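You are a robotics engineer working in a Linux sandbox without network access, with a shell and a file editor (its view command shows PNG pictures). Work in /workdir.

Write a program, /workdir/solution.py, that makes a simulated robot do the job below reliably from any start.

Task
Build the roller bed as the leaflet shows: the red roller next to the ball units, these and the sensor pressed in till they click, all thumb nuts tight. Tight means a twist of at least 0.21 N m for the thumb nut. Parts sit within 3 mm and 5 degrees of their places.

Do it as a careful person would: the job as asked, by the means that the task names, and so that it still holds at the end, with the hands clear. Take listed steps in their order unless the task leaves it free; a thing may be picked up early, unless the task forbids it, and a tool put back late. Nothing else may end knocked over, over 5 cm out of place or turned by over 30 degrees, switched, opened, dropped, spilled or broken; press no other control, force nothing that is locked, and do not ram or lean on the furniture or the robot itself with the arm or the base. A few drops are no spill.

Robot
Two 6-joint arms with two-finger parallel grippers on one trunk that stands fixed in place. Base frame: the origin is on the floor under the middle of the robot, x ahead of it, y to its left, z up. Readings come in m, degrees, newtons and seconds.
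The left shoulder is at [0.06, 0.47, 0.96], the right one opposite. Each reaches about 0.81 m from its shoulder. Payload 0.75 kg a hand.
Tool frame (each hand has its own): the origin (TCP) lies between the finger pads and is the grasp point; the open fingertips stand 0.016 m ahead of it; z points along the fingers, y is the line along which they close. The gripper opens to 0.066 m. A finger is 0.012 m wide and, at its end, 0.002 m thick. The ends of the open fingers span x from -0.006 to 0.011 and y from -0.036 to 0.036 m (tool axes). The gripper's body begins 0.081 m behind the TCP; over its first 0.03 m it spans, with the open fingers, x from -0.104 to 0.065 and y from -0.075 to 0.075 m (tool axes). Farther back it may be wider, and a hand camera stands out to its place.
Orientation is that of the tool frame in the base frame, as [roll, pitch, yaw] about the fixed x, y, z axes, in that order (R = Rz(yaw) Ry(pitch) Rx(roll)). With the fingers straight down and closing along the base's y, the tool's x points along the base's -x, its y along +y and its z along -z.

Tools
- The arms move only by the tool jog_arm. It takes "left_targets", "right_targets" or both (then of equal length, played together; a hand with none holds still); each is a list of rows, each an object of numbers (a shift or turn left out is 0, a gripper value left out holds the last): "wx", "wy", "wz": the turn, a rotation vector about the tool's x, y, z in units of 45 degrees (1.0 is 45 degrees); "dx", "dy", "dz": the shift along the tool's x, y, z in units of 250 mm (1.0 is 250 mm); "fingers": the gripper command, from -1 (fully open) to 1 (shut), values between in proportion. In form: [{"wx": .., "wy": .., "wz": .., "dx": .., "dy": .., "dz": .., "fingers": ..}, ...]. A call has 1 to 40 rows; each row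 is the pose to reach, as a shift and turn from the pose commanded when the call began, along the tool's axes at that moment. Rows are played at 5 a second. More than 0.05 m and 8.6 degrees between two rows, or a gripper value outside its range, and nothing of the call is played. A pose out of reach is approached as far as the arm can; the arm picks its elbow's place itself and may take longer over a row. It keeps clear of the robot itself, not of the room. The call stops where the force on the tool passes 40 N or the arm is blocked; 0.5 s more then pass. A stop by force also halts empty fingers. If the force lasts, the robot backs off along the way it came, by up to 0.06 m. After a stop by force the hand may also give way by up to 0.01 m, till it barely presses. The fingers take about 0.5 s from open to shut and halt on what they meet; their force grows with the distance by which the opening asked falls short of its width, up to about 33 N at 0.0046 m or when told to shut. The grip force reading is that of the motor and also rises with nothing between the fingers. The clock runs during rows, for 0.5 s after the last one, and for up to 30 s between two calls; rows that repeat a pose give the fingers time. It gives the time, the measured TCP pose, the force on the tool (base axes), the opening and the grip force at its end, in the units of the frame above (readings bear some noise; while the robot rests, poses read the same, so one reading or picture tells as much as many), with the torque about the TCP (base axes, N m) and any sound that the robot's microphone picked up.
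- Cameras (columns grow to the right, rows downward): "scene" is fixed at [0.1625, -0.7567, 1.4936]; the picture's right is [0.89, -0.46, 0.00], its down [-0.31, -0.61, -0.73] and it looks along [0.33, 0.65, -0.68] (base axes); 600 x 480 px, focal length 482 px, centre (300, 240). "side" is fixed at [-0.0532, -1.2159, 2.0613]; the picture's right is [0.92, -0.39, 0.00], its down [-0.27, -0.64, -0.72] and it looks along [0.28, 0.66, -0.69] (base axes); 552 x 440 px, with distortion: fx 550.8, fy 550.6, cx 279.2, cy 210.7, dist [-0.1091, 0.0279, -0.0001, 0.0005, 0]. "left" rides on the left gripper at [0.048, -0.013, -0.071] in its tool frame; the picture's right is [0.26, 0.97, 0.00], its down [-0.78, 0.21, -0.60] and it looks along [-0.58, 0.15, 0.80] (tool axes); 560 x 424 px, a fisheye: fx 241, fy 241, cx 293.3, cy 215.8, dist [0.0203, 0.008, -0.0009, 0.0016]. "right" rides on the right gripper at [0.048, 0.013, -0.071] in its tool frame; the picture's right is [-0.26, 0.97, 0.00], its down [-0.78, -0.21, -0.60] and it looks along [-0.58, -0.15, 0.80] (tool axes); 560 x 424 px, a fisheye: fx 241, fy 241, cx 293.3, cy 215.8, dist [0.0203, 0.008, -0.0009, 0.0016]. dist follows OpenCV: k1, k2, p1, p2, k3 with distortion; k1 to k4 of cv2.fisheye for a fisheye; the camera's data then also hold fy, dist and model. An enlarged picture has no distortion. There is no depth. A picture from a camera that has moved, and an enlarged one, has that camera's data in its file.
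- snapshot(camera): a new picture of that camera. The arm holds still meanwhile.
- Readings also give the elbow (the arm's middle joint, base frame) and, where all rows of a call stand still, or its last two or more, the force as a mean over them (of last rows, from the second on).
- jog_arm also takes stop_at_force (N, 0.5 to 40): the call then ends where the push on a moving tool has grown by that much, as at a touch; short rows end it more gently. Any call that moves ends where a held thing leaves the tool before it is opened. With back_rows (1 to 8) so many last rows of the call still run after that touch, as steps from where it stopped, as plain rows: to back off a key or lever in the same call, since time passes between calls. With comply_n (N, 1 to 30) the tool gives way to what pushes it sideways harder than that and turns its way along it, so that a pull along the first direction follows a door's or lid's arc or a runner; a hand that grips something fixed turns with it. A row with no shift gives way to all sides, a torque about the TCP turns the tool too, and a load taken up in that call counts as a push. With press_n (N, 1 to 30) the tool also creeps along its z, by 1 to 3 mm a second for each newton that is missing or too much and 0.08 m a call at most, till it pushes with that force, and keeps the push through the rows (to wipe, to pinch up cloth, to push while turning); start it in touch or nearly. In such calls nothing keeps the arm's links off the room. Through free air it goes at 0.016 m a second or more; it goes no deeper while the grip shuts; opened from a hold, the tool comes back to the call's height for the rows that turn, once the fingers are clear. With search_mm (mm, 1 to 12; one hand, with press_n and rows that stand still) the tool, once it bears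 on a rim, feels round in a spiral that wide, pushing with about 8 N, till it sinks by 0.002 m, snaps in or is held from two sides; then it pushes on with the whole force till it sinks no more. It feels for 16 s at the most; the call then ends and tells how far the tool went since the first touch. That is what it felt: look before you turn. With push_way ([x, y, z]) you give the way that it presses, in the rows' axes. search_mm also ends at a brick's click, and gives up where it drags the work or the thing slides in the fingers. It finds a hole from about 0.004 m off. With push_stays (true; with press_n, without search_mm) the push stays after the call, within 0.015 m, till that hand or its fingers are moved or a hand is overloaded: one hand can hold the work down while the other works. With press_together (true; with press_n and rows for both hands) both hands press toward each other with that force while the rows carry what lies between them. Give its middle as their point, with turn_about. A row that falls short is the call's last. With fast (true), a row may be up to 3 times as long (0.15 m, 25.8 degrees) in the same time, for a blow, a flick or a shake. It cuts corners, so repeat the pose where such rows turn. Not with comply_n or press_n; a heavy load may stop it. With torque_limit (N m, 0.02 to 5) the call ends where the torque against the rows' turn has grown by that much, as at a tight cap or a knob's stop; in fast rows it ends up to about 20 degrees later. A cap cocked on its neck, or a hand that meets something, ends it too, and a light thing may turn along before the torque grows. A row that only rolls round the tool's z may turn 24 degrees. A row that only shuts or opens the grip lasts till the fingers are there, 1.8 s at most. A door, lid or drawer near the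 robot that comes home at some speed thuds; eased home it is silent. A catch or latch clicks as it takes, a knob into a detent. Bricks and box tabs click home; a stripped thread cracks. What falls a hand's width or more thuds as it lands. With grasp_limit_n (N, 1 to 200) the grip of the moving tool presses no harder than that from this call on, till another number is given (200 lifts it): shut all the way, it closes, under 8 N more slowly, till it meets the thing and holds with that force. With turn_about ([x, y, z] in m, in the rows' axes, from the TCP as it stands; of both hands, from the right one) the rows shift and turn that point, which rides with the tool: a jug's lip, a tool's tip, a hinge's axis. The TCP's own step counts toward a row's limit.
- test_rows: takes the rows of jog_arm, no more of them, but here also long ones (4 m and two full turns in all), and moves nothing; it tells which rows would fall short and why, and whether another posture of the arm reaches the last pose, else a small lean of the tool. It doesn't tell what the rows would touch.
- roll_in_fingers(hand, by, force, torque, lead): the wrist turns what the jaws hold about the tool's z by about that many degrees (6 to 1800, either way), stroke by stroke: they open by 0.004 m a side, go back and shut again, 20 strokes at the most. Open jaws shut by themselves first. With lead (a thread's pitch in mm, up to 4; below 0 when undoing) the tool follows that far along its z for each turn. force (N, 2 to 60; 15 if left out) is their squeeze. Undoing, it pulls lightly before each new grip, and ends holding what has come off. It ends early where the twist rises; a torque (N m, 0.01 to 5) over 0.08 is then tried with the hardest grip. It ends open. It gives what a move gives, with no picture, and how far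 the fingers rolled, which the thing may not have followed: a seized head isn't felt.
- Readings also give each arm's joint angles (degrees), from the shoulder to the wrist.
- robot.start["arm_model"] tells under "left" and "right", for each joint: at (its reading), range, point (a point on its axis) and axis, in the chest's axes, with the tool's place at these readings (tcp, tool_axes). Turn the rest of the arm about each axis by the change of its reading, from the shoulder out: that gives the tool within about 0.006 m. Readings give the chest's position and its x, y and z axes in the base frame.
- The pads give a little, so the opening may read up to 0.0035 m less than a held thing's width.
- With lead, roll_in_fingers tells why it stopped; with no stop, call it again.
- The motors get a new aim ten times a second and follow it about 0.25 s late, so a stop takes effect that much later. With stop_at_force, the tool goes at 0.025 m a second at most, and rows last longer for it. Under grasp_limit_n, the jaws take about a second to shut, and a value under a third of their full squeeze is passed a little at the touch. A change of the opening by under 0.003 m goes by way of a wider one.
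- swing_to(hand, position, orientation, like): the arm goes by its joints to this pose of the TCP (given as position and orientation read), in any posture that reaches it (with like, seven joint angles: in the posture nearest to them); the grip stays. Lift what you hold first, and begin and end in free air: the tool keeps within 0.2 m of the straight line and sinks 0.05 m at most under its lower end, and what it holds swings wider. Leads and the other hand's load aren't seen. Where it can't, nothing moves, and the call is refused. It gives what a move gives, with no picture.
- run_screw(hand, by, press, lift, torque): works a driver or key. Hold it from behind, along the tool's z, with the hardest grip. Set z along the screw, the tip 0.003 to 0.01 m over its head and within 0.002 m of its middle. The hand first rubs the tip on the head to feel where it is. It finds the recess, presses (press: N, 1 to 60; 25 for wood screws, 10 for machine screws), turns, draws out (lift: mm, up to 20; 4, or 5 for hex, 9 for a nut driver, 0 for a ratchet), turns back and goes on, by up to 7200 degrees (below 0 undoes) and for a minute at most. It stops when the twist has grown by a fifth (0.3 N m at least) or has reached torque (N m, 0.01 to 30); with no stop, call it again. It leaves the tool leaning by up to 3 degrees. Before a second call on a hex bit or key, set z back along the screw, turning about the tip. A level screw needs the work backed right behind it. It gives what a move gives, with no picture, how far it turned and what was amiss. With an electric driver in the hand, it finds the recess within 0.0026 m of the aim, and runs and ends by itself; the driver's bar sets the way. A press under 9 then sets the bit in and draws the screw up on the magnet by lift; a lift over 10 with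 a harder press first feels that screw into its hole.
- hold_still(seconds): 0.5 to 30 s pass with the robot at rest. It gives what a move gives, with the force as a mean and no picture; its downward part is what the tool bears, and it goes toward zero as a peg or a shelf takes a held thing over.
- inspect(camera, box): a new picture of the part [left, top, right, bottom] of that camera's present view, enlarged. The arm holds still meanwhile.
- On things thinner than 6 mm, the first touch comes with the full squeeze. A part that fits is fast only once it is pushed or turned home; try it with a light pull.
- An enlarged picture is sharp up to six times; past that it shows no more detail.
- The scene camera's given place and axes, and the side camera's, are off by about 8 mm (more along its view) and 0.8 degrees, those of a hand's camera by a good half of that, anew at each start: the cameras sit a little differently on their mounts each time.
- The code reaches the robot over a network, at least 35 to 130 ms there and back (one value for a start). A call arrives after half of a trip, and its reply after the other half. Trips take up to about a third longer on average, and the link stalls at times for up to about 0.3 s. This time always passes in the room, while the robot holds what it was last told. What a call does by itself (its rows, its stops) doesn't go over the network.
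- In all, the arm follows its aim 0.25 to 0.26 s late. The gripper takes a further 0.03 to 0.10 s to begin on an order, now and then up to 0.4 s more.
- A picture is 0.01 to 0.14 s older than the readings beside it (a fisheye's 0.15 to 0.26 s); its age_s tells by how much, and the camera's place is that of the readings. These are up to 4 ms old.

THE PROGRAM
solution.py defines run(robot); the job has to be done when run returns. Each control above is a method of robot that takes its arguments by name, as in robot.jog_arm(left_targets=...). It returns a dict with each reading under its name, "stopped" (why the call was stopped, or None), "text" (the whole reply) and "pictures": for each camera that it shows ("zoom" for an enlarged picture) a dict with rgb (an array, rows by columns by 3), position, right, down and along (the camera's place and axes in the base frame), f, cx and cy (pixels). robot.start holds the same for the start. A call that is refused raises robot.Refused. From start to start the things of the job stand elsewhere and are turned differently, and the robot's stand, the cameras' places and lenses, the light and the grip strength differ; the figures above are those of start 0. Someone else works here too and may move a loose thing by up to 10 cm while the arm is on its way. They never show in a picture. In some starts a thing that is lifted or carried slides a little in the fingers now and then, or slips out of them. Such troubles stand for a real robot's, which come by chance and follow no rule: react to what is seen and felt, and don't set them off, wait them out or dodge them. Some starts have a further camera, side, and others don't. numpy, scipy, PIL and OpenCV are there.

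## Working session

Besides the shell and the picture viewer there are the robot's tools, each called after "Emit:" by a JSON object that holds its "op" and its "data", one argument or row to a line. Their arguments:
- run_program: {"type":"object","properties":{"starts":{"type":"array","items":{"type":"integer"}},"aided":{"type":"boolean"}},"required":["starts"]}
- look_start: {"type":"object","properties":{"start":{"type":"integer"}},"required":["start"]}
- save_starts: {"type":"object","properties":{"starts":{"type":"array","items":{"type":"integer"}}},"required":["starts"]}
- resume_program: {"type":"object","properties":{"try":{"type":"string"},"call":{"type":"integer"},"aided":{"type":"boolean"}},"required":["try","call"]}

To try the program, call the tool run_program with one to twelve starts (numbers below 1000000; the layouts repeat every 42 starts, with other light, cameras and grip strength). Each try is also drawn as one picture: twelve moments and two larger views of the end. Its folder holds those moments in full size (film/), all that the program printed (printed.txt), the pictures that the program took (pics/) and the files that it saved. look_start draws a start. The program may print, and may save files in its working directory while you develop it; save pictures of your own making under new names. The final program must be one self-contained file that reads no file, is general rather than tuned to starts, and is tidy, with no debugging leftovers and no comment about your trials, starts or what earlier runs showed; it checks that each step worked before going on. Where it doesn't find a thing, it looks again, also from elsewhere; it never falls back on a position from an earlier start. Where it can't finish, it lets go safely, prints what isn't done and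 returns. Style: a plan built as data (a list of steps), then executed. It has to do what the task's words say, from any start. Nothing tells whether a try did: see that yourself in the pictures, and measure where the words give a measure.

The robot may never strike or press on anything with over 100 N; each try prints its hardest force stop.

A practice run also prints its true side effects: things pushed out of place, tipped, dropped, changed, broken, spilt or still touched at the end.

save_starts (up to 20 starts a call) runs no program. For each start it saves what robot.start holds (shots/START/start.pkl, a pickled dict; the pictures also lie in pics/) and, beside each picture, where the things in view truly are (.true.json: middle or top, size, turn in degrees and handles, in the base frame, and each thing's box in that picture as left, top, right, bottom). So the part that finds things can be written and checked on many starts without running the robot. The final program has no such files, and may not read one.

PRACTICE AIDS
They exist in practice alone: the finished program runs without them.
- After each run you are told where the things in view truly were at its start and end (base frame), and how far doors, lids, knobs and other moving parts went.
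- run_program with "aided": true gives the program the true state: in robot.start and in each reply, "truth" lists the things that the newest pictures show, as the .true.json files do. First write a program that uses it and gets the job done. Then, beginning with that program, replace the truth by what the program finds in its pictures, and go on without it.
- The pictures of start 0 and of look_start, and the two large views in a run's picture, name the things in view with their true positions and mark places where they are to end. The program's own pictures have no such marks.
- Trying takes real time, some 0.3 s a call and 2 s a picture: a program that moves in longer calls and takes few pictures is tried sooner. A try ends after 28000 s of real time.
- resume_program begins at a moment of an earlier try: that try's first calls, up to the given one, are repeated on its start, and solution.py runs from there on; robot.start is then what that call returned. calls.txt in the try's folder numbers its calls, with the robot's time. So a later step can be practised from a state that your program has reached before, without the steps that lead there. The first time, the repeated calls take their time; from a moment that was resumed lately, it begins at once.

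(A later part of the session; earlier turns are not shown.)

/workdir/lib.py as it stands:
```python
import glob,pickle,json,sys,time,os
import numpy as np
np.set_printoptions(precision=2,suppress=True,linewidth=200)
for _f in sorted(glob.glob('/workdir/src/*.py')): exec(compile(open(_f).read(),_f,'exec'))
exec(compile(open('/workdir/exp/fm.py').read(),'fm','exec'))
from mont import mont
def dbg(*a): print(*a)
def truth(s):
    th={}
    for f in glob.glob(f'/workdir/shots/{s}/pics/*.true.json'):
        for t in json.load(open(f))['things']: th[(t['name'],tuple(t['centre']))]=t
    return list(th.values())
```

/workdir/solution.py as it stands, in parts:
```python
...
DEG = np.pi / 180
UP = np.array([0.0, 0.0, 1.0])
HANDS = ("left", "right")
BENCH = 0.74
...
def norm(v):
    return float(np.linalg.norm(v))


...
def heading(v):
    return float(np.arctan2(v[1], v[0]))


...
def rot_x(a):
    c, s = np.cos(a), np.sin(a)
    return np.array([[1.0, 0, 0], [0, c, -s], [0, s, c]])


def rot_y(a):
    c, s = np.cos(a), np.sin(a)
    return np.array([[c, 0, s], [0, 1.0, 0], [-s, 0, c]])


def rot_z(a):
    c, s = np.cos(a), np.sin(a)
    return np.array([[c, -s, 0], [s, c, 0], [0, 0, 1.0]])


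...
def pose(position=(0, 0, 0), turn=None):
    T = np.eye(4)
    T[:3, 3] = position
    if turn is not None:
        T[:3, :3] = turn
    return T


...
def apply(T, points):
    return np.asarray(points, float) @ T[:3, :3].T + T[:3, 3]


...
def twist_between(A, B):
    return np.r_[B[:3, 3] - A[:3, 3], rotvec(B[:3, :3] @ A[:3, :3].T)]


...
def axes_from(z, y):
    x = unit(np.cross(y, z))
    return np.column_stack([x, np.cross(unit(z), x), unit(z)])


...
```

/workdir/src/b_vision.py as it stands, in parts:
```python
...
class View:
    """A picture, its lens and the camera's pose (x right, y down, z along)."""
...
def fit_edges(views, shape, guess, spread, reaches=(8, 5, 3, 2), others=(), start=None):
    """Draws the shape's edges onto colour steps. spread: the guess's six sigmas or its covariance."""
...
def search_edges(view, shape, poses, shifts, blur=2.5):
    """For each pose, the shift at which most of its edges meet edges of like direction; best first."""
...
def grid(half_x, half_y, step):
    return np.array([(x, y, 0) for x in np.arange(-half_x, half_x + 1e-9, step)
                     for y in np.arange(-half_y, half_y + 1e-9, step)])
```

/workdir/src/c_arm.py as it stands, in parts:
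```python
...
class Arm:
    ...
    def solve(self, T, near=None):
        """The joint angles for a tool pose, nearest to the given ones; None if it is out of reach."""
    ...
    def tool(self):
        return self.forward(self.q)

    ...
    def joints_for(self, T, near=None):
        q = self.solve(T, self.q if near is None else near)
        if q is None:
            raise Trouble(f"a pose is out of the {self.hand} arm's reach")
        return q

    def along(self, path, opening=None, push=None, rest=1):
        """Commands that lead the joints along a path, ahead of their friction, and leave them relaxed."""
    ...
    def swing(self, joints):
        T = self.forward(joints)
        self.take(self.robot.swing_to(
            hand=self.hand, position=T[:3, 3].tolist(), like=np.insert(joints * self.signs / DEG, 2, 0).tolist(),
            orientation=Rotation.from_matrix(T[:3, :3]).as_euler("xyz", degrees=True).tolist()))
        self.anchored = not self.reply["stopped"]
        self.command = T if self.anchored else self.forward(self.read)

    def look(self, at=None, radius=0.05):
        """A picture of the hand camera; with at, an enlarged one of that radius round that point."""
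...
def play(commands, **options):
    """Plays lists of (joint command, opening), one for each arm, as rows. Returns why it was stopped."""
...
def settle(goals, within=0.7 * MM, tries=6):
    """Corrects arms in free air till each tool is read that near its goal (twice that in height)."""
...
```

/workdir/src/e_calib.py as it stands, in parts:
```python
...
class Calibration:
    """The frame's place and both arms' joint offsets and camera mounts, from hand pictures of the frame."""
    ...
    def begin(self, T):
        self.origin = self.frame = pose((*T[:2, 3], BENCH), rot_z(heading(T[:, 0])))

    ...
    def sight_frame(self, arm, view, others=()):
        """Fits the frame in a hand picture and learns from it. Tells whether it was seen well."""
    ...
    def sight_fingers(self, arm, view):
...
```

```bash
cd /workdir && cat src/e_calib.py exp/fm.py exp/geo.py; cat solution.py | tail -80
```

```text
# ---------------------------------------------------------------- calibration

class Calibration:
    """The frame's place and both arms' joint offsets and camera mounts, from hand pictures of the frame."""

    ARM_SPREAD = np.r_[np.array([0.7, 0.7, 0.7, 2.5, 2.5, 2.5]) * DEG, [3.5 * MM] * 3, [0.45 * DEG] * 3]

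    def __init__(self, arms):
        self.arms = list(arms)
        self.frame = None
        self.values = np.zeros(4 + 12 * len(self.arms))
        self.spread = np.r_[0.2, 0.2, 2 * MM, 0.3, np.tile(self.ARM_SPREAD, len(self.arms))]
        self.covariance = np.diag(self.spread ** 2)
        self.sightings = []

    def begin(self, T):
        self.origin = self.frame = pose((*T[:2, 3], BENCH), rot_z(heading(T[:, 0])))

    def slopes(self, arm, read, of_frame):
        """The camera's pose, that of the frame or tool, and how the values move it as the camera sees it."""
        q = read + arm.offsets
        tool = arm.forward(q)
        camera, target = tool @ arm.mount, self.frame if of_frame else tool
        J, first = np.zeros((6, len(self.values))), 4 + 12 * self.arms.index(arm)
        if of_frame:
            J[[0, 1, 2, 5], [0, 1, 2, 3]] = 1
            J[:, first:first + 6] = -arm.jacobian(q, target[:3, 3])
        J[:3, first + 6:first + 9] = J[3:, first + 9:first + 12] = -tool[:3, :3]
        J[:3, first + 9:first + 12] = -np.cross(tool[:3, :3].T, target[:3, 3] - camera[:3, 3]).T
        return camera, target, J

    def add(self, arm, view, fit, of_frame=True):
        floor = np.repeat([0.25 * MM, 0.08 * DEG] if of_frame else [0.3 * MM, 0.5 * DEG], 3)
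        weight = np.linalg.inv(np.linalg.inv(fit.information + np.eye(6)) + np.diag(floor ** 2))
        self.sightings.append((arm, view.read, of_frame, view.pose, fit.pose, weight))
        self.solve()

    def solve(self):
        for lap in range(6):
            H, b = np.diag(self.spread ** -2), -self.values / self.spread ** 2
            self.misfits = []
            for arm, read, of_frame, assumed, seen, weight in self.sightings:
                camera, target, J = self.slopes(arm, read, of_frame)
                back = assumed @ inv(camera)
                J = np.kron(np.eye(2), back[:3, :3]) @ J
                gap = twist_between(back @ target, seen)
                self.misfits.append(gap @ weight @ gap)
                trust = weight / (1 + self.misfits[-1] / (15 if lap else 1000))
                H, b = H + J.T @ trust @ J, b + J.T @ trust @ gap
            self.covariance = np.linalg.inv(H)
            self.values = self.values + self.covariance @ b
            self.frame = nudged(self.origin, np.r_[self.values[:3], 0, 0, self.values[3]])
            for arm, own in zip(self.arms, self.values[4:].reshape(-1, 12)):
                arm.offsets, arm.mount = own[:6], nudged(arm.given_mount, own[6:])

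    def sight_frame(self, arm, view, others=()):
        """Fits the frame in a hand picture and learns from it. Tells whether it was seen well."""
        view.pose, _, J = self.slopes(arm, view.read, True)
        spread = 4 * J @ self.covariance @ J.T + np.diag(np.repeat([1.0 * MM, 0.3 * DEG], 3) ** 2)
        doubt = np.sqrt(spread[0, 0] + spread[1, 1])
        if doubt < 4 * MM:
            fit = fit_edges([view], FRAME, self.frame, spread, (5, 3, 2, 2), others)
        else:
            turned = [self.frame @ pose(turn=rot_z(a * DEG)) for a in np.linspace(-1, 1, 7) * min(8, 200 * doubt)]
            half = min(0.05, 1.2 * doubt)
            fits = [fit_edges([view], FRAME, self.frame, spread, (10, 7, 5, 4, 3, 2, 2), others, start)
                    for start in search_edges(view, FRAME, turned, grid(half, half, 0.004))[:2] + [self.frame]]
            fit = max(fits, key=lambda fit: fit.score)
        good = fit.score > 0.5 and fit.count > 120
        if good:
            self.add(arm, view, fit)
            view.pose = self.slopes(arm, view.read, True)[0]
        dbg("sight", arm.hand, "doubt %.1f score %.2f n %d" % (doubt / MM, fit.score, fit.count), np.round(self.misfits[-1:]))
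        return good

    def sight_fingers(self, arm, view):
        view.pose = arm.tool @ arm.mount
        fit = fit_edges([view], finger_outline(arm.opening), arm.tool, [4 * MM] * 3 + [0.5 * DEG] * 3,
                        (24, 16, 10, 6, 3, 2))
        dbg("fingers", arm.hand, fit.score, twist_between(arm.tool, fit.pose) * 1000)
        if fit.score > 0.85:
            self.add(arm, view, fit, of_frame=False)


G0=dict(sx=150,sy=72,wx=170,wi=61,wo=83,wz=45,s0=84,pitch=52,sw=4.5,ch=1.7,chz=1.8,sz=34,hx=140,hy=36,hr=9.2,sr=6.1,bz=34,bx0=112,bx1=168,by=61,px0=-180,px1=180,py=95,pz=6,stud=27,studr=2.7)
def frame_shape_g(g=G0):
    g=type('G',(),g); s=Shape(5)
    s.box((g.px0,g.px1),(-g.py,g.py),(0,g.pz)); s.rectangle((g.px0,g.px1),(-g.py,g.py),g.pz)
    s.box((g.bx0,g.bx1),(-g.by,g.by),(g.pz,g.bz))
    for x in (g.bx0,g.bx1):
        for z in (g.pz,g.bz): s.lines((x,-g.by,z),(x,g.by,z))
    for y,r in ((-g.hy,g.hr),(0,g.sr),(g.hy,g.hr)): s.circle(r,g.bz,g.hx,y)
    slots=[g.s0-g.pitch*k for k in range(5)][::-1]
    ends=[-g.wx]+[x+k*g.sw for x in slots for k in(-1,1)]+[g.wx]
    for side in(-1,1):
        ys=(side*g.wi,side*g.wo)
        s.box((-g.wx,g.wx),ys,(g.pz,g.sz))
        for x in slots:
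            for y in ys: s.lines((x-g.sw,y,g.sz),(x+g.sw,y,g.sz))
            for k in(-1,1): s.lines((x+k*g.sw,ys[0],g.sz),(x+k*g.sw,ys[1],g.sz))
        for y in ys:
            for x in(-g.wx,g.wx): s.lines((x,y,g.pz),(x,y,g.sz))
        s.rectangle((-g.wx,g.wx),ys,g.pz)
        for a,b in zip(ends[::2],ends[1::2]):
            s.box((a,b),ys,(g.sz-1,g.wz-g.chz)); s.box((a+g.ch,b-g.ch),ys,(g.sz,g.wz))
            s.rectangle((a+g.ch,b-g.ch),ys,g.wz)
            for x in(a,b): s.lines((x,ys[0],g.sz),(x,ys[0],g.wz-g.chz),(x,ys[1],g.wz-g.chz),(x,ys[1],g.sz))
        for x in(-g.sx,g.sx):
            s.cylinder(g.studr,g.wz,g.wz+g.stud,x,side*g.sy); s.circle(g.studr-0.5,g.wz+g.stud,x,side*g.sy)
    return s
def draw(view,items,scale=2,box=None):
    im=cv2.resize(view.rgb,None,fx=scale,fy=scale,interpolation=cv2.INTER_CUBIC)
    cols=[(255,0,0),(255,255,0),(255,0,255),(0,255,255)]
    for k,(shape,T) in enumerate(items):
        _,px,_=visible_edges(view,shape,T,[o for j,o in enumerate(items) if j!=k])
        for u in px: cv2.circle(im,tuple(int(round(c)) for c in ((u+0.5)*scale-0.5)*8),8,cols[k%4],-1,cv2.LINE_AA,3)
    cs,_=cv2.findContours(cv2.resize(view.usable,None,fx=scale,fy=scale),cv2.RETR_LIST,cv2.CHAIN_APPROX_NONE); cv2.drawContours(im,cs,-1,(0,255,0),1)
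    if box is not None: im=im[int(box[1]*scale):int(box[3]*scale),int(box[0]*scale):int(box[2]*scale)]
    return im
def oriented(view,sigma,bins=8):
    im=view.smooth(0.8); gx=cv2.Sobel(im,cv2.CV_32F,1,0)/4; gy=cv2.Sobel(im,cv2.CV_32F,0,1)/4
    a=(gx*gx).sum(2);b=(gx*gy).sum(2);c=(gy*gy).sum(2); m=np.sqrt(a+c); ang=0.5*np.arctan2(2*b,a-c); m=np.clip((m-4)/12,0,1)
    maps=np.array([cv2.GaussianBlur((m*np.cos(ang-k*np.pi/bins)**8).astype(np.float32),(0,0),sigma) for k in range(bins)])
    return maps-np.roll(maps,bins//2,0)*0.5
def search(view,shape,cands,grid,sigma):
    maps=oriented(view,sigma);out=[];h,w=view.usable.shape
    for T in cands:
        own,_,n=visible_edges(view,shape,T); k=max(1,len(own)//250); own,n=own[::k],n[::k]
        if len(own)<20: continue
        b=np.round(np.arctan2(n[:,1],n[:,0])/np.pi*8).astype(int)%8
        px=np.round(view.project(apply(T,own)[None]+grid[:,None])).astype(int)
        sc=maps[b[None],np.clip(px[...,1],0,h-1),np.clip(px[...,0],0,w-1)].mean(1)
        i=sc.argmax(); out.append((sc[i],shifted(T,grid[i])))
    return sorted(out,key=lambda o:-o[0])
def find_frame(v,F):
    grid=np.array([(x,y,0) for x in np.arange(-0.16,0.16,0.008) for y in np.arange(-0.22,0.22,0.008)])
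    c=search(v,F,[pose((0.5,0,BENCH),rot_z(a*DEG)) for a in np.arange(-108,-71,3)],grid,2.0)
    fits=[fit_edges([v],F,T,[.02,.02,.012,.015,.015,.05],(5,4,3,2)) for _,T in c[:3]]
    return max(fits,key=lambda f:f.score)
from lib import *
def refine(make,g,keys,items,iters=4,reach=3,prior=2.0,pose_sig=(.02,)*3+(.1,)*3):
    """items: list of [views,T,others]; joint refinement of geometry and poses"""
    g=dict(g)
    for it in range(iters):
        S=make(g);Sk=[make({**g,k:g[k]+1e-4}) for k in keys];n=len(keys)
        H=np.eye(n)/prior**2;b=np.zeros(n);sc=[]
        for item in items:
            views,T,others=item
            f=fit_edges(views,S,T,pose_sig,(reach,2),others);T=item[1]=f.pose;sc.append(f.score)
            A=np.zeros((n+6,n+6));A[:6,:6]=np.diag(np.array(pose_sig)**-2.);r=np.zeros(n+6)
            for v in views:
                eye=apply(inv(T),v.position);al=S.edges(eye)[0]
                own,px,nr=visible_edges(v,S,T,others)
                if not len(own): continue
                from scipy.spatial import cKDTree
                idx=cKDTree(al).query(own)[1]
                off=np.arange(-reach-1,reach+2);gg=v.steps_across(px,nr,off);be,he,af=gg[:,:-2],gg[:,1:-1],gg[:,2:]
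                pk=(he>=be)&(he>af);pl=off[1:-1]+pk*.5*(af-be)/np.maximum(2*he-be-af,1e-3);w=pk*np.clip(he-4,0,None)/(he+12)*np.exp(-.5*(pl/(reach*.6))**2)
                j=w.argmax(1);aim=pl[np.arange(len(j)),j];w=w.max(1);w=w/(w+.25)/(1+(aim/2)**2)
                P=apply(T,own);sl=np.stack([((v.project(P+1e-5*e)-px)*nr).sum(1)/1e-5 for e in np.eye(3)],1)
                cols=[]
                for s2 in Sk:
                    e2=s2.edges(eye)[0]
                    cols.append((((e2-al)[idx]@T[:3,:3].T)*sl).sum(1)/1e-4 if len(e2)==len(al) else np.zeros(len(idx)))
                J=np.c_[sl,np.cross(P-T[:3,3],sl),np.array(cols).T];A+=(J.T*w)@J;r+=(J.T*w)@aim
            Ai=np.linalg.inv(A[:6,:6]);H+=A[6:,6:]-A[6:,:6]@Ai@A[:6,6:];b+=r[6:]-A[6:,:6]@Ai@r[:6]
        d=np.linalg.solve(H,b)
        for k,x in zip(keys,d): g[k]+=x
        print(it,'score %.3f'%np.mean(sc),'max step %.2f'%abs(d).max())
    sd=np.sqrt(np.diag(np.linalg.inv(H)));print(' '.join('%s=%.2f(%.2f)'%(k,g[k],s) for k,s in zip(keys,sd)));return g
    return (angle + period / 2) % period - period / 2


def rot_x(a):
    c, s = np.cos(a), np.sin(a)
    return np.array([[1.0, 0, 0], [0, c, -s], [0, s, c]])


def rot_y(a):
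    c, s = np.cos(a), np.sin(a)
    return np.array([[c, 0, s], [0, 1.0, 0], [-s, 0, c]])


def rot_z(a):
    c, s = np.cos(a), np.sin(a)
    return np.array([[c, -s, 0], [s, c, 0], [0, 0, 1.0]])


def rot(vector):
    return cv2.Rodrigues(np.asarray(vector, float))[0]


def rotvec(matrix):
    return Rotation.from_matrix(matrix[:3, :3]).as_rotvec()


def rot_between(a, b):
    axis = np.cross(a, b)
    return rot(unit(axis) * np.arctan2(norm(axis), a @ b))


def pose(position=(0, 0, 0), turn=None):
    T = np.eye(4)
    T[:3, 3] = position
    if turn is not None:
        T[:3, :3] = turn
    return T


def inv(T):
    return pose(-T[:3, :3].T @ T[:3, 3], T[:3, :3].T)


def apply(T, points):
    return np.asarray(points, float) @ T[:3, :3].T + T[:3, 3]


def shifted(T, by):
    return pose(T[:3, 3] + by, T[:3, :3])


def nudged(T, twist):
    """T shifted by twist[:3] and turned about its own origin by twist[3:]."""
    return pose(T[:3, 3] + twist[:3], rot(twist[3:]) @ T[:3, :3])


def twist_between(A, B):
    return np.r_[B[:3, 3] - A[:3, 3], rotvec(B[:3, :3] @ A[:3, :3].T)]


def turned_about(T, point, turn):
    return pose(point + turn @ (T[:3, 3] - point), turn @ T[:3, :3])


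def axes_from(z, y):
    x = unit(np.cross(y, z))
    return np.column_stack([x, np.cross(unit(z), x), unit(z)])


import pickle,time
D=rot_y(np.pi)
def run(robot):
    np.set_printoptions(precision=1,suppress=True,linewidth=200)
    def test(name,rows,n=9,alt=True,**kw):
        robot.swing_to(hand='right',position=[0.55,-0.47,0.9],orientation=[180,0,180]);robot.hold_still(seconds=1);ys=[];fs=[];zs=[];ts=[]
        for i in range(n):
            s=(-1)**i if alt else 1
            r=robot.jog_arm(right_targets=[dict(dy=s*y/250) for y in rows],**kw);ys.append(r['right_position'][1]*1000+470);zs.append(r['right_position'][2]*1000-900);ts.append(r['time'])
        print(name,'y',np.array(ys),'z',np.array(zs),'dt %.1f'%np.diff(ts).mean())
    test('A',[0.02]);test('B',[0.02]*3);test('C',[0]*3);test('D',[1]);test('E',[0.3],alt=False);test('F',[3]*6);test('F1',[3]);test('F2',[3,3]);test('G',[3],stop_at_force=30);test('H',[6,6,3])
```

View /workdir/start0/pics/000_scene.png

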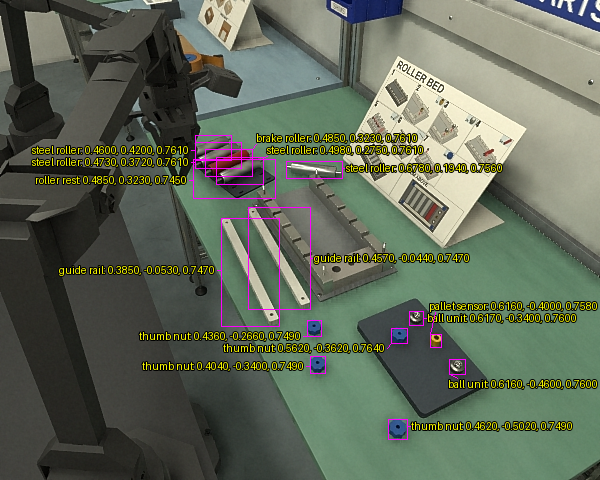

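```bash
cd /workdir && cat exp/e2.py mont.py tab.py; cat runs/007_start0/printed.txt | head -30; ./py -c "
from lib import *
for t in truth(0): print(t)
s=pickle.load(open('shots/0/start.pkl','rb')); print(s.keys()); print(s['text'][:3000])
"
```

```text
def run(robot):
    t0=time.time(); x=X(robot)
    rng=np.random.default_rng(2)
    T=find_frame(View(robot.start['pictures']['scene']),frame_shape()).pose
    def swing(h,p,R):
        r=robot.swing_to(hand=h,position=list(map(float,p)),orientation=list(map(float,Rot.from_matrix(R).as_euler('xyz',degrees=True))));x.cmd[h]=[np.array(p),R];x.last.update(r)
        x.log.append(dict(kind='swing',h=h,cmd=tuple(x.cmd[h]),r=r,tag='swing'))
    def jgo(h,p,R,f=None,tag=''):
        qa=ik(*x.cmd[h],h);qb=ik(np.array(p),R,h);n=int(max(1,np.ceil(np.abs(qb-qa).max()/0.1)))
        ps=[(*fk(qa+(qb-qa)*k/n,h),f) for k in range(1,n+1)]+[(*fk(qb,h),f)]*2
        for i in range(0,len(ps),16): x.path(h,ps[i:i+16],step=0.045,tag=tag if i+16>=len(ps) else 'via')
    home={h:(SH[h]+(0.3,0,0.1),D) for h in SH}
    for h in SH: swing(h,*home[h])
    c=proj(robot.start['pictures']['scene'],T[:3,3])[0]
    for h in ('right','left'):
        s=1 if h=='right' else -1
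        n=0;flip=0
        while n<(22 if h=='right' else 12):
            if h=='right' and n==15: flip=1
            p=apply(T,[s*rng.uniform(0.0,0.2),rng.uniform(-0.13,0.03),0]);p[2]=rng.uniform(0.87,0.98)
            az=heading(p-SH[h])+rng.uniform(-0.7,0.7);tl=rng.uniform(0,0.75 if not flip else 0.5)
            R=Rz(az)@Ry(-tl)@D@Rz(np.pi*flip+rng.uniform(-0.6,0.6))
            q=ik(p,R,h)
            if q[2]<0.6 or q[4]<0.4 or abs(q[5])>3.0 or (flip and q[5]<0): continue
            jgo(h,p,R,f=[-1,-1,0.2][n%3],tag='cal');x.snap(h,tag='cal');n+=1
            if n%5==0: x.snap(h,box=[160,70,420,270],tag='calz')
        jgo(h,*home[h],f=-1)
    sc=robot.start['pictures']['scene']
    for d in ((0.12,0.04),(-0.12,0.04),(0.12,-0.04),(-0.12,-0.04)):
        c=proj(sc,apply(T,[*d,0.02]))[0]; x.snap('scene',box=[c[0]-50,c[1]-40,c[0]+50,c[1]+40],tag='fz')
    h='right' if sc['position'][1]<0 else 'left'
    p=np.array([0.45,np.sign(SH[h][1])*0.22,0.93]);look=unit(p-sc['position'])
    z=unit(np.cross(look,np.cross(-UP,look)))
    z=unit(z+0.9*np.array([0,0,-1.]))
    R0=axes_from(z,np.cross(z,look))
    for a in (0,1,2,3):
        R=R0@Rz(a*np.pi/2)
        try: swing(h,p,R)
        except robot.Refused as e: print(e);continue
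        c=proj(sc,p-z*0.08)[0]; x.snap('scene',box=[max(0,c[0]-100),max(0,c[1]-80),min(600,c[0]+100),min(480,c[1]+80)],tag='grip')
    x.save(); print(time.time()-t0,x.last['time'])
import sys, numpy as np
from PIL import Image, ImageDraw
def mont(files, out, cols=2, scale=1.0, label=True):
    ims=[Image.open(f).convert('RGB') if isinstance(f,str) else Image.fromarray(f) for f in files]
    ims=[i.resize((int(i.width*scale),int(i.height*scale)),Image.LANCZOS) for i in ims]
    w=max(i.width for i in ims);h=max(i.height for i in ims)
    rows=(len(ims)+cols-1)//cols
    M=Image.new('RGB',(w*cols,h*rows))
    for k,i in enumerate(ims):
        M.paste(i,((k%cols)*w,(k//cols)*h))
        if label and isinstance(files[k],str): ImageDraw.Draw(M).text(((k%cols)*w+3,(k//cols)*h+3),'/'.join(files[k].split('/')[-3:]),fill=(255,255,0))
    M.save(out)
if __name__=='__main__':
    mont(sys.argv[4:], sys.argv[1], int(sys.argv[2]), float(sys.argv[3]))
import json,glob,pickle,numpy as np
for s in range(20):
    st=pickle.load(open(f'shots/{s}/start.pkl','rb'))
    th={}
    for f in glob.glob(f'shots/{s}/pics/*.true.json'):
        for t in json.load(open(f))['things']:
            th[(t['name'],tuple(t['centre']))]=t
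    p=st['pictures']['scene']
    print('==',s,'chest',st['chest position'],'sh',st['arm_model']['left']['point'][1],'scene',np.round(p['position'],2),p['f'],p.get('model'),p['rgb'].shape[:2],'side' in st['pictures'],'hand f',st['pictures']['left']['f'],st['pictures']['left'].get('model'),st['pictures']['left']['rgb'].shape[:2])
    for n in ['steel roller','brake roller','guide rail','ball unit','pallet sensor','thumb nut']:
        print('  ',n[:7],' '.join(f"({t['centre'][0]:.2f},{t['centre'][1]:.2f},{t['foot_top_z'][0]:.3f}"+(f",y{t['yaw']:.0f}" if 'r' in n[6:8] else '')+(f",T{t['tilt']}" if t['tilt'] else '')+')' for k,t in th.items() if k[0]==n), end=';' if n in('steel roller','brake roller','ball unit','pallet sensor') else '\n')
A y [-0.6 -0.6 -0.6 -0.5 -0.5 -0.5 -0.4 -0.4 -0.4] z [-3.8 -4.  -4.  -4.2 -4.4 -4.5 -4.6 -4.7 -4.9] dt 0.8
B y [-0.6 -0.6 -0.3 -0.3 -0.3 -0.3 -0.3 -0.4 -0.4] z [-5.5 -5.7 -5.9 -6.  -6.2 -6.3 -6.4 -6.6 -6.8] dt 1.2
C y [-0.3 -0.4 -0.4 -0.4 -0.4 -0.4 -0.4 -0.4 -0.4] z [-7.1 -7.3 -7.4 -7.4 -7.5 -7.6 -7.7 -7.8 -7.8] dt 1.2
D y [-0.5 -0.5 -0.4 -0.4  0.   0.3  0.3  0.3  0.3] z [-7.7 -7.8 -7.8 -7.9 -8.  -8.1 -8.2 -8.3 -8.3] dt 0.8
E y [0.2 0.2 0.2 0.2 0.3 0.3 0.3 0.9 0.9] z [-8.6 -8.6 -8.6 -8.6 -8.6 -8.6 -8.6 -8.4 -8.4] dt 0.8
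F y [1.5 1.4 2.  0.8 1.8 1.7 1.7 1.7 1.7] z [-8.5 -8.6 -8.7 -9.2 -9.3 -9.4 -9.5 -9.5 -9.6] dt 1.8
F1 y [1.6 1.4 1.6 1.6 1.8 1.6 1.6 1.2 1.6] z [-9.5 -9.5 -9.5 -9.5 -9.3 -9.3 -9.3 -9.6 -9.6] dt 0.8
F2 y [1.5 1.5 1.8 1.3 1.3 1.3 1.3 0.7 0.7] z [-9.6 -9.7 -9.3 -9.5 -9.4 -9.3 -9.3 -9.3 -9.3] dt 1.0
G y [1.2 1.6 2.  1.6 2.  2.  2.6 2.1 2.1] z [-9.4 -9.5 -9.6 -9.6 -9.6 -9.6 -9.3 -9.3 -9.3] dt 0.8
H y [ 4.  -1.3  4.4 -1.9  3.7 -0.6  5.1 -1.   4.5] z [-9.4 -9.3 -9.1 -9.4 -9.3 -9.3 -9.5 -9.4 -9.5] dt 1.2
{'name': 'steel roller', 'centre': [0.46, 0.42, 0.761], 'size': [0.031, 0.152, 0.031], 'yaw': -75.0, 'tilt': 0, 'foot_top_z': [0.745, 0.776], 'box': [420, 192, 445, 232]}
{'name': 'steel roller', 'centre': [0.473, 0.372, 0.761], 'size': [0.031, 0.152, 0.031], 'yaw': -75.0, 'tilt': 0, 'foot_top_z': [0.745, 0.776], 'box': [400, 191, 422, 219]}
{'name': 'steel roller', 'centre': [0.498, 0.275, 0.761], 'size': [0.031, 0.152, 0.031], 'yaw': -75.0, 'tilt': 0, 'foot_top_z': [0.745, 0.776], 'box': [335, 190, 366, 262]}
{'name': 'steel roller', 'centre': [0.678, 0.194, 0.756], 'size': [0.031, 0.152, 0.031], 'yaw': 52.0, 'tilt': 0, 'foot_top_z': [0.74, 0.771], 'box': [248, 267, 308, 302]}
{'name': 'brake roller', 'centre': [0.485, 0.323, 0.761], 'size': [0.031, 0.152, 0.031], 'yaw': -75.0, 'tilt': 0, 'foot_top_z': [0.745, 0.776], 'box': [361, 190, 395, 262]}
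{'name': 'guide rail', 'centre': [0.385, -0.053, 0.747], 'size': [0.33, 0.02, 0.014], 'yaw': -94.0, 'tilt': 0, 'foot_top_z': [0.74, 0.754], 'box': [51, 52, 271, 172]}
{'name': 'guide rail', 'centre': [0.457, -0.044, 0.747], 'size': [0.33, 0.02, 0.014], 'yaw': -93.0, 'tilt': 0, 'foot_top_z': [0.74, 0.754], 'box': [66, 111, 265, 202]}
{'name': 'ball unit', 'centre': [0.617, -0.34, 0.76], 'size': [0.024, 0.024, 0.029], 'yaw': -90.0, 'tilt': 0, 'foot_top_z': [0.745, 0.775]}
{'name': 'ball unit', 'centre': [0.616, -0.46, 0.76], 'size': [0.024, 0.024, 0.029], 'yaw': -90.0, 'tilt': 0, 'foot_top_z': [0.745, 0.775], 'box': [9, 197, 18, 208]}
{'name': 'pallet sensor', 'centre': [0.616, -0.4, 0.758], 'size': [0.018, 0.018, 0.026], 'yaw': -90.0, 'tilt': 0, 'foot_top_z': [0.745, 0.771], 'box': [23, 204, 29, 212]}
{'name': 'thumb nut', 'centre': [0.436, -0.266, 0.749], 'size': [0.028, 0.028, 0.017], 'yaw': 23.0, 'tilt': 0, 'foot_top_z': [0.74, 0.757], 'box': [40, 123, 60, 146]}
{'name': 'thumb nut', 'centre': [0.562, -0.362, 0.764], 'size': [0.028, 0.028, 0.017], 'yaw': -6.0, 'tilt': 0, 'foot_top_z': [0.755, 0.772], 'box': [22, 184, 36, 199]}
{'name': 'thumb nut', 'centre': [0.404, -0.34, 0.749], 'size': [0.028, 0.028, 0.017], 'yaw': -97.0, 'tilt': 0, 'foot_top_z': [0.74, 0.757], 'box': [18, 101, 33, 125]}
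{'name': 'thumb nut', 'centre': [0.462, -0.502, 0.749], 'size': [0.028, 0.028, 0.017], 'yaw': 39.0, 'tilt': 0, 'foot_top_z': [0.74, 0.757]}
{'name': 'roller rest', 'centre': [0.485, 0.323, 0.745], 'size': [0.245, 0.13, 0.011], 'yaw': -75.0, 'tilt': 0, 'foot_top_z': [0.74, 0.751], 'box': [303, 190, 442, 252]}
dict_keys(['stopped', 'text', 'time', 'left_position', 'left_orientation', 'left_wrist_force', 'left_torque', 'left_opening', 'left_grasp_force', 'left_joint angles', 'left_elbow', 'right_position', 'right_orientation', 'right_wrist_force', 'right_torque', 'right_opening', 'right_grasp_force', 'right_joint angles', 'right_elbow', 'chest position', 'chest axes', 'pictures', 'arm_model'])
time: 0.0
left_position: [0.331, 0.1224, 0.9799]
left_orientation: [179.3, -0.5, 179.7]
left_wrist_force: [0.4, 0.6, -0.9]
left_torque: [0.02, 0.05, 0.06]
left_opening: 0.066
left_grasp_force: 0.0
left_joint angles: [52.1, 17.7, 0.0, 81.6, 0.0, 81.7, 51.8]
left_elbow: [0.1511, 0.353, 1.2281]
right_position: [0.2647, -0.1149, 1.0823]
right_orientation: [-179.3, -0.4, -179.8]
right_wrist_force: [-0.2, -0.1, 0.2]
right_torque: [0.0, -0.02, -0.01]
right_opening: 0.066
right_grasp_force: 0.0
right_joint angles: [60.1, 10.9, 0.0, 71.7, 0.0, 98.3, 59.8]
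right_elbow: [0.1181, -0.3698, 1.243]
chest position: [-0.0001, 0.0, 0.9599]
chest axes: [[1.0, 0.0, 0.0], [0.0, 1.0, 0.0], [0.0, 0.0, 1.0]]
```

```bash
cd /workdir && cat > dev.py <<'EOF'
import pickle,time,os
np.set_printoptions(precision=2,suppress=True,linewidth=200)
_LOG=open('log.txt','w');_NOW=[0,0]
def dbg(*a):
    print('[%d %.0f %.0f]'%(_NOW[0],_NOW[1],time.process_time()),*a,file=_LOG,flush=True)
class Spy:
    def __init__(s,robot): s._r=robot;s.start=robot.start;s.Refused=robot.Refused;s.truth=list(robot.start.get('truth') or [])
    def __getattr__(s,name):
        f=getattr(s._r,name)
        def call(**k):
            _NOW[0]+=1;r=f(**k);_NOW[1]=r.get('time',_NOW[1])
            if r.get('truth'): s.truth=r['truth']
            if r.get('stopped'): dbg('STOPPED',name,r['stopped'])
            for l in r['text'].split('\n'):
                if 'sound' in l or 'heard' in l: dbg('SOUND',l)
            return r
        return call
_VIEWS=[0]
def keep(view,tag,**extra):
    os.makedirs('v',exist_ok=True);_VIEWS[0]+=1
    d={k:v for k,v in view.__dict__.items() if not k.startswith('_') and k not in('rgb','usable')}
    d.update(extra,jpg=cv2.imencode('.jpg',view.rgb,[cv2.IMWRITE_JPEG_QUALITY,97,cv2.IMWRITE_JPEG_SAMPLING_FACTOR,cv2.IMWRITE_JPEG_SAMPLING_FACTOR_444])[1],mask=cv2.imencode('.png',view.usable)[1],call=_NOW[0])
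    pickle.dump(d,open('v/%03d_%s.pkl'%(_VIEWS[0],tag),'wb'))
EOF
cat >> lib.py <<'EOF'
def load(f):
    d=pickle.load(open(f,'rb'));v=View.__new__(View);v.__dict__.update(d);v.rgb=cv2.imdecode(d['jpg'],1);v.usable=cv2.imdecode(d['mask'],0);v._smooth={};v._hsv=None;v.file=f;return v
def views(pat): return [load(f) for f in sorted(glob.glob(pat))]
EOF
cat > build.sh <<'EOF'
#!/bin/sh
cd /workdir; cat src/*.py dev.py "$@" > solution.py; python3 -m py_compile solution.py
EOF
chmod +x build.sh
cat > exp/e5.py <<'EOF'
def viewpoint(arm, point, distance, azimuth, slant, roll=0.0, above=10*DEG):
    """slant: angle of the sight line from the vertical"""
    sight = rot_z(azimuth) @ rot_y(-slant) @ -UP
    own = arm.mount[:3,:3] @ rot_x(above) @ UP
    R = axes_from(sight, rot_z(azimuth) @ (0,1.,0)) @ rot_z(roll) @ axes_from(own,(0,1.,0)).T
    return pose(point - sight*distance - R @ arm.mount[:3,3], R)
def jgo(arm,T,opening=None):
    q=arm.joints_for(T); n=int(np.abs(q-arm.q).max()/(6*DEG))+1
    return play({arm:arm.along([arm.q+(q-arm.q)*k/n for k in range(1,n+1)],opening,rest=2)})
def startup(robot):
    arms={h:Arm(robot,h) for h in HANDS};cal=Calibration(arms.values())
    for a in arms.values():
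        a.swing(a.aim(a.solve(pose(a.shoulder+(0.3,0,0.08),DOWN))))
    for h in ('right','left'):
        a=arms[h]
        v=a.look();v.usable[:]=1;cal.sight_fingers(a,v)
        if cal.frame is None:
            P=np.array([0.52,-0.02,BENCH]);jgo(a,viewpoint(a,P,0.42,heading(P-a.shoulder)*0.7,25*DEG))
            v=a.look();keep(v,'first')
            c=search_edges(v,FRAME,[pose(P,rot_z(k*DEG)) for k in range(-102,-77,4)],grid(0.16,0.2,0.008))
            f=max([fit_edges([v],FRAME,T,[.02,.02,.012,.05,.05,.05],(8,6,5,4,3,2)) for T in c[:3]],key=lambda f:f.score)
            dbg('first',f.score,f.count,f.pose[:3,3]*1000);cal.begin(f.pose);cal.add(a,v,f)
        for x,y,d,az,sl,ro in ((0.06,0,0.3,0,15,0),(0.12,0,0.22,-35,40,-20),(0.1,-0.02,0.22,30,45,35),(0.12,0,0.2,0,55,0),(0.12,-0.03,0.22,0,25,-60),(0.1,-0.03,0.24,0,25,60)):
            P=apply(cal.frame,(-a.side*x,y,0.03));T=viewpoint(a,P,d,heading(P-a.shoulder)-a.side*az*DEG,sl*DEG,-a.side*ro*DEG)
            if a.solve(T) is None: dbg('unreachable',x,y,d,az,sl,ro);continue
            jgo(a,T);v=a.look();cal.sight_frame(a,v);keep(v,'cal')
        dbg(h,a.offsets/DEG,twist_between(a.given_mount,a.mount)*1000,cal.frame[:3,3]*1000,np.round(cal.misfits))
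        jgo(a,pose(a.shoulder+(0.3,0,0.08),DOWN))
    return arms,cal
EOF
cat > exp/e5m.py <<'EOF'
def run(robot):
    robot=Spy(robot);things=list(robot.truth)
    arms,cal=startup(robot)
    rng=np.random.default_rng(0);cnt={}
    for t in things:
        P=np.array(t['centre']);n=t['name'];key=(n,t['tilt']>5,t['tilt']>120,t['foot_top_z'][0]>0.742)
        if key in cnt or not any(k in n for k in('roller','rail','ball','sensor','nut','leaf')): continue
        cnt[key]=1
        a=arms['left' if P[1]>0.05 else 'right'];o=arms['right' if P[1]>0.05 else 'left']
        home=pose(o.shoulder+(0.3,0,0.08),DOWN)
        if norm(o.tool[:3,3]-home[:3,3])>0.05: jgo(o,home)
        r=max(t['size'])/2;d=max(0.19,2.2*r);tag=n.replace(' ','')+'%d'%len(cnt)
        for az,sl in ((0,20),(-45,50),(45,50)):
            T=viewpoint(a,P,d+0.05*(sl>30),heading(P-a.shoulder)+az*DEG,(sl if 'leaf' not in n else 60)*DEG)
            if a.solve(T) is None or T[0,3]>cal.frame[0,3]+0.08: dbg('no view',tag,az);continue
            jgo(a,T);m0=twist_between(a.tool,T);c=_NOW[0];ok=settle({a:T});dbg(tag,'miss',m0[:3]*1000,ok,_NOW[0]-c,twist_between(a.tool,T)[:3]*1000)
            v=a.look(P,max(0.03,r*1.2)) if r<0.15 else a.look();keep(v,tag,thing=t)
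    pickle.dump(cal.frame,open('frame.pkl','wb'))
EOF
./build.sh exp/e5.py exp/e5m.py; df -h /workdir | tail -1
```

```text
/dev/vda        252G  2.0G   80G   3% /
```

Emit:
{"op": "run_program", "data": {
  "starts": [2,8,10],
  "aided": true
}}

```text
start 2: the program crashed; ended at 3 s after 3 calls; force stops 0; side effects: none; picture: runs/008_start2/film.png
truly, at the start (base frame, m): steel roller middle [0.44, 0.407, 0.756], turned -127.0 degrees; steel roller middle [0.449, 0.246, 0.761], turned -85.0 degrees; steel roller middle [0.458, 0.147, 0.761], turned -85.0 degrees; steel roller middle [0.352, 0.08, 0.758], turned 93.0 degrees; brake roller middle [0.453, 0.197, 0.761], turned -85.0 degrees; guide rail middle [0.285, -0.148, 0.747], turned -91.0 degrees; guide rail middle [0.342, -0.213, 0.747], turned 84.0 degrees; ball unit middle [0.509, -0.368, 0.76], turned -76.0 degrees; ball unit middle [0.375, -0.491, 0.755], turned -30.0 degrees; pallet sensor middle [0.524, -0.426, 0.758], turned -76.0 degrees; thumb nut middle [0.279, -0.37, 0.749], turned 26.0 degrees; thumb nut middle [0.3, -0.448, 0.749], turned -105.0 degrees; thumb nut middle [0.507, -0.491, 0.764], turned -44.0 degrees; thumb nut middle [0.393, -0.545, 0.749], turned 60.0 degrees; roller rest middle [0.453, 0.197, 0.745], turned -85.0 degrees; nut board middle [0.49, -0.435, 0.748], turned -76.0 degrees
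truly, at the end (base frame, m): steel roller middle [0.44, 0.407, 0.756], turned -127.0 degrees; steel roller middle [0.449, 0.246, 0.761], turned -85.0 degrees; steel roller middle [0.458, 0.147, 0.761], turned -85.0 degrees; steel roller middle [0.352, 0.08, 0.758], turned 93.0 degrees; brake roller middle [0.453, 0.197, 0.761], turned -85.0 degrees; guide rail middle [0.285, -0.148, 0.747], turned -91.0 degrees; guide rail middle [0.342, -0.213, 0.747], turned 84.0 degrees; ball unit middle [0.509, -0.368, 0.76], turned -76.0 degrees; ball unit middle [0.375, -0.491, 0.755], turned -30.0 degrees; pallet sensor middle [0.524, -0.426, 0.758], turned -76.0 degrees; thumb nut middle [0.279, -0.37, 0.749], turned 26.0 degrees; thumb nut middle [0.3, -0.448, 0.749], turned -105.0 degrees; thumb nut middle [0.507, -0.491, 0.764], turned -44.0 degrees; thumb nut middle [0.393, -0.545, 0.749], turned 60.0 degrees; nut board middle [0.49, -0.435, 0.748], turned -76.0 degrees; roller rest middle [0.453, 0.197, 0.745], turned -85.0 degrees
Traceback (most recent call last):
  File "solution.py", line 823, in run
    arms,cal=startup(robot)
             ~~~~~~~^^^^^^^
  File "solution.py", line 807, in startup
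    v=a.look();v.usable[:]=1;cal.sight_fingers(a,v)
                             ~~~~~~~~~~~~~~~~~^^^^^
  File "solution.py", line 766, in sight_fingers
    self.add(arm, view, fit, of_frame=False)
    ~~~~~~~~^^^^^^^^^^^^^^^^^^^^^^^^^^^^^^^^
  File "solution.py", line 720, in add
    self.solve()
    ~~~~~~~~~~^^
  File "solution.py", line 736, in solve
    self.frame = nudged(self.origin, np.r_[self.values[:3], 0, 0, self.values[3]])
                        ^^^^^^^^^^^
AttributeError: 'Calibration' object has no attribute 'origin'

start 8: the program crashed; ended at 4 s after 3 calls; force stops 0; side effects: none; picture: runs/008_start8/film.png
truly, at the start (base frame, m): steel roller middle [0.422, 0.51, 0.756], turned 143.0 degrees; steel roller middle [0.546, 0.328, 0.761], turned -96.0 degrees; steel roller middle [0.535, 0.229, 0.761], turned -96.0 degrees; steel roller middle [0.529, 0.179, 0.761], turned -96.0 degrees; brake roller middle [0.541, 0.279, 0.761], turned -96.0 degrees; guide rail middle [0.269, 0.138, 0.747], turned 91.0 degrees; guide rail middle [0.339, -0.03, 0.747], turned -85.0 degrees; ball unit middle [0.617, -0.25, 0.755], turned 12.0 degrees; ball unit middle [0.535, -0.365, 0.755], turned 64.0 degrees; pallet sensor middle [0.502, -0.363, 0.749], turned -84.0 degrees; thumb nut middle [0.472, -0.233, 0.754], turned -175.0 degrees; thumb nut middle [0.388, -0.353, 0.764], turned 112.0 degrees; thumb nut middle [0.341, -0.407, 0.764], turned -177.0 degrees; thumb nut middle [0.386, -0.513, 0.749], turned 52.0 degrees; roller rest middle [0.541, 0.279, 0.745], turned -96.0 degrees; nut board middle [0.398, -0.386, 0.748], turned -87.0 degrees
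truly, at the end (base frame, m): steel roller middle [0.422, 0.51, 0.756], turned 143.0 degrees; steel roller middle [0.546, 0.328, 0.761], turned -96.0 degrees; steel roller middle [0.535, 0.229, 0.761], turned -96.0 degrees; steel roller middle [0.529, 0.179, 0.761], turned -96.0 degrees; brake roller middle [0.541, 0.279, 0.761], turned -96.0 degrees; guide rail middle [0.269, 0.138, 0.747], turned 91.0 degrees; guide rail middle [0.339, -0.03, 0.747], turned -85.0 degrees; ball unit middle [0.617, -0.25, 0.755], turned 12.0 degrees; ball unit middle [0.535, -0.365, 0.755], turned 64.0 degrees; pallet sensor middle [0.502, -0.363, 0.749], turned -84.0 degrees; thumb nut middle [0.472, -0.233, 0.754], turned -175.0 degrees; thumb nut middle [0.388, -0.353, 0.764], turned 112.0 degrees; thumb nut middle [0.341, -0.407, 0.764], turned -177.0 degrees; thumb nut middle [0.386, -0.513, 0.749], turned 52.0 degrees; nut board middle [0.398, -0.386, 0.748], turned -87.0 degrees; roller rest middle [0.541, 0.279, 0.745], turned -96.0 degrees
Traceback (most recent call last):
  File "solution.py", line 823, in run
    arms,cal=startup(robot)
             ~~~~~~~^^^^^^^
  File "solution.py", line 807, in startup
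    v=a.look();v.usable[:]=1;cal.sight_fingers(a,v)
                             ~~~~~~~~~~~~~~~~~^^^^^
  File "solution.py", line 766, in sight_fingers
    self.add(arm, view, fit, of_frame=False)
    ~~~~~~~~^^^^^^^^^^^^^^^^^^^^^^^^^^^^^^^^
  File "solution.py", line 720, in add
    self.solve()
    ~~~~~~~~~~^^
  File "solution.py", line 736, in solve
    self.frame = nudged(self.origin, np.r_[self.values[:3], 0, 0, self.values[3]])
                        ^^^^^^^^^^^
AttributeError: 'Calibration' object has no attribute 'origin'

start 10: the program crashed; ended at 4 s after 3 calls; force stops 0; side effects: none; picture: runs/008_start10/film.png
truly, at the start (base frame, m): steel roller middle [0.572, 0.468, 0.756], turned -95.0 degrees; steel roller middle [0.526, 0.278, 0.761], turned -85.0 degrees; steel roller middle [0.534, 0.179, 0.761], turned -85.0 degrees; steel roller middle [0.538, 0.129, 0.761], turned -85.0 degrees; brake roller middle [0.53, 0.229, 0.761], turned -85.0 degrees; guide rail middle [0.381, -0.086, 0.747], turned -90.0 degrees; guide rail middle [0.429, -0.062, 0.747], turned -90.0 degrees; ball unit middle [0.607, -0.287, 0.752], turned -10.0 degrees; ball unit middle [0.643, -0.488, 0.76], turned -75.0 degrees; pallet sensor middle [0.627, -0.43, 0.758], turned -75.0 degrees; thumb nut middle [0.393, -0.304, 0.749], turned 171.0 degrees; thumb nut middle [0.589, -0.386, 0.764], turned 114.0 degrees; thumb nut middle [0.504, -0.468, 0.749], turned 179.0 degrees; thumb nut middle [0.405, -0.451, 0.749], turned 111.0 degrees; roller rest middle [0.53, 0.229, 0.745], turned -85.0 degrees
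truly, at the end (base frame, m): steel roller middle [0.572, 0.468, 0.756], turned -95.0 degrees; steel roller middle [0.526, 0.278, 0.761], turned -85.0 degrees; steel roller middle [0.534, 0.179, 0.761], turned -85.0 degrees; steel roller middle [0.538, 0.129, 0.761], turned -85.0 degrees; brake roller middle [0.53, 0.229, 0.761], turned -85.0 degrees; guide rail middle [0.381, -0.086, 0.747], turned -90.0 degrees; guide rail middle [0.429, -0.062, 0.747], turned -90.0 degrees; ball unit middle [0.607, -0.287, 0.752], turned -10.0 degrees; ball unit middle [0.643, -0.488, 0.76], turned -75.0 degrees; pallet sensor middle [0.627, -0.43, 0.758], turned -75.0 degrees; thumb nut middle [0.393, -0.304, 0.749], turned 171.0 degrees; thumb nut middle [0.589, -0.386, 0.764], turned 114.0 degrees; thumb nut middle [0.504, -0.468, 0.749], turned 179.0 degrees; thumb nut middle [0.405, -0.451, 0.749], turned 111.0 degrees; nut board middle [0.594, -0.439, 0.748], turned -75.0 degrees; roller rest middle [0.53, 0.229, 0.745], turned -85.0 degrees
Traceback (most recent call last):
  File "solution.py", line 823, in run
    arms,cal=startup(robot)
             ~~~~~~~^^^^^^^
  File "solution.py", line 807, in startup
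    v=a.look();v.usable[:]=1;cal.sight_fingers(a,v)
                             ~~~~~~~~~~~~~~~~~^^^^^
  File "solution.py", line 766, in sight_fingers
    self.add(arm, view, fit, of_frame=False)
    ~~~~~~~~^^^^^^^^^^^^^^^^^^^^^^^^^^^^^^^^
  File "solution.py", line 720, in add
    self.solve()
    ~~~~~~~~~~^^
  File "solution.py", line 736, in solve
    self.frame = nudged(self.origin, np.r_[self.values[:3], 0, 0, self.values[3]])
                        ^^^^^^^^^^^
AttributeError: 'Calibration' object has no attribute 'origin'
```

```bash
cd /workdir && sed -i 's/        self.frame = None/        self.origin = self.frame = np.eye(4)/' src/e_calib.py && sed -i "s/if cal.frame is None:/if h=='right':/" exp/e5.py && ./build.sh exp/e5.py exp/e5m.py
```

```text
(no output)
```

Emit:
{"op": "run_program", "data": {
  "starts": [8],
  "aided": true
}}

```text
start 8: the program ran to its end; ended at 315 s after 159 calls; force stops 0; side effects: none; picture: runs/009_start8/film.png
truly, at the start (base frame, m): steel roller middle [0.422, 0.51, 0.756], turned 143.0 degrees; steel roller middle [0.546, 0.328, 0.761], turned -96.0 degrees; steel roller middle [0.535, 0.229, 0.761], turned -96.0 degrees; steel roller middle [0.529, 0.179, 0.761], turned -96.0 degrees; brake roller middle [0.541, 0.279, 0.761], turned -96.0 degrees; guide rail middle [0.269, 0.138, 0.747], turned 91.0 degrees; guide rail middle [0.339, -0.03, 0.747], turned -85.0 degrees; ball unit middle [0.617, -0.25, 0.755], turned 12.0 degrees; ball unit middle [0.535, -0.365, 0.755], turned 64.0 degrees; pallet sensor middle [0.502, -0.363, 0.749], turned -84.0 degrees; thumb nut middle [0.472, -0.233, 0.754], turned -175.0 degrees; thumb nut middle [0.388, -0.353, 0.764], turned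 112.0 degrees; thumb nut middle [0.341, -0.407, 0.764], turned -177.0 degrees; thumb nut middle [0.386, -0.513, 0.749], turned 52.0 degrees; roller rest middle [0.541, 0.279, 0.745], turned -96.0 degrees; nut board middle [0.398, -0.386, 0.748], turned -87.0 degrees
truly, at the end (base frame, m): steel roller middle [0.422, 0.51, 0.756], turned 143.0 degrees; steel roller middle [0.546, 0.328, 0.761], turned -96.0 degrees; steel roller middle [0.535, 0.229, 0.761], turned -96.0 degrees; steel roller middle [0.529, 0.179, 0.761], turned -96.0 degrees; brake roller middle [0.541, 0.279, 0.761], turned -96.0 degrees; guide rail middle [0.269, 0.138, 0.747], turned 91.0 degrees; guide rail middle [0.339, -0.03, 0.747], turned -85.0 degrees; ball unit middle [0.617, -0.25, 0.755], turned 12.0 degrees; ball unit middle [0.535, -0.365, 0.755], turned 64.0 degrees; pallet sensor middle [0.502, -0.363, 0.749], turned -84.0 degrees; thumb nut middle [0.472, -0.233, 0.754], turned -175.0 degrees; thumb nut middle [0.388, -0.353, 0.764], turned 112.0 degrees; thumb nut middle [0.341, -0.407, 0.764], turned -177.0 degrees; thumb nut middle [0.386, -0.513, 0.749], turned 52.0 degrees; nut board middle [0.398, -0.386, 0.748], turned -87.0 degrees; roller rest middle [0.541, 0.279, 0.745], turned -96.0 degrees
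```

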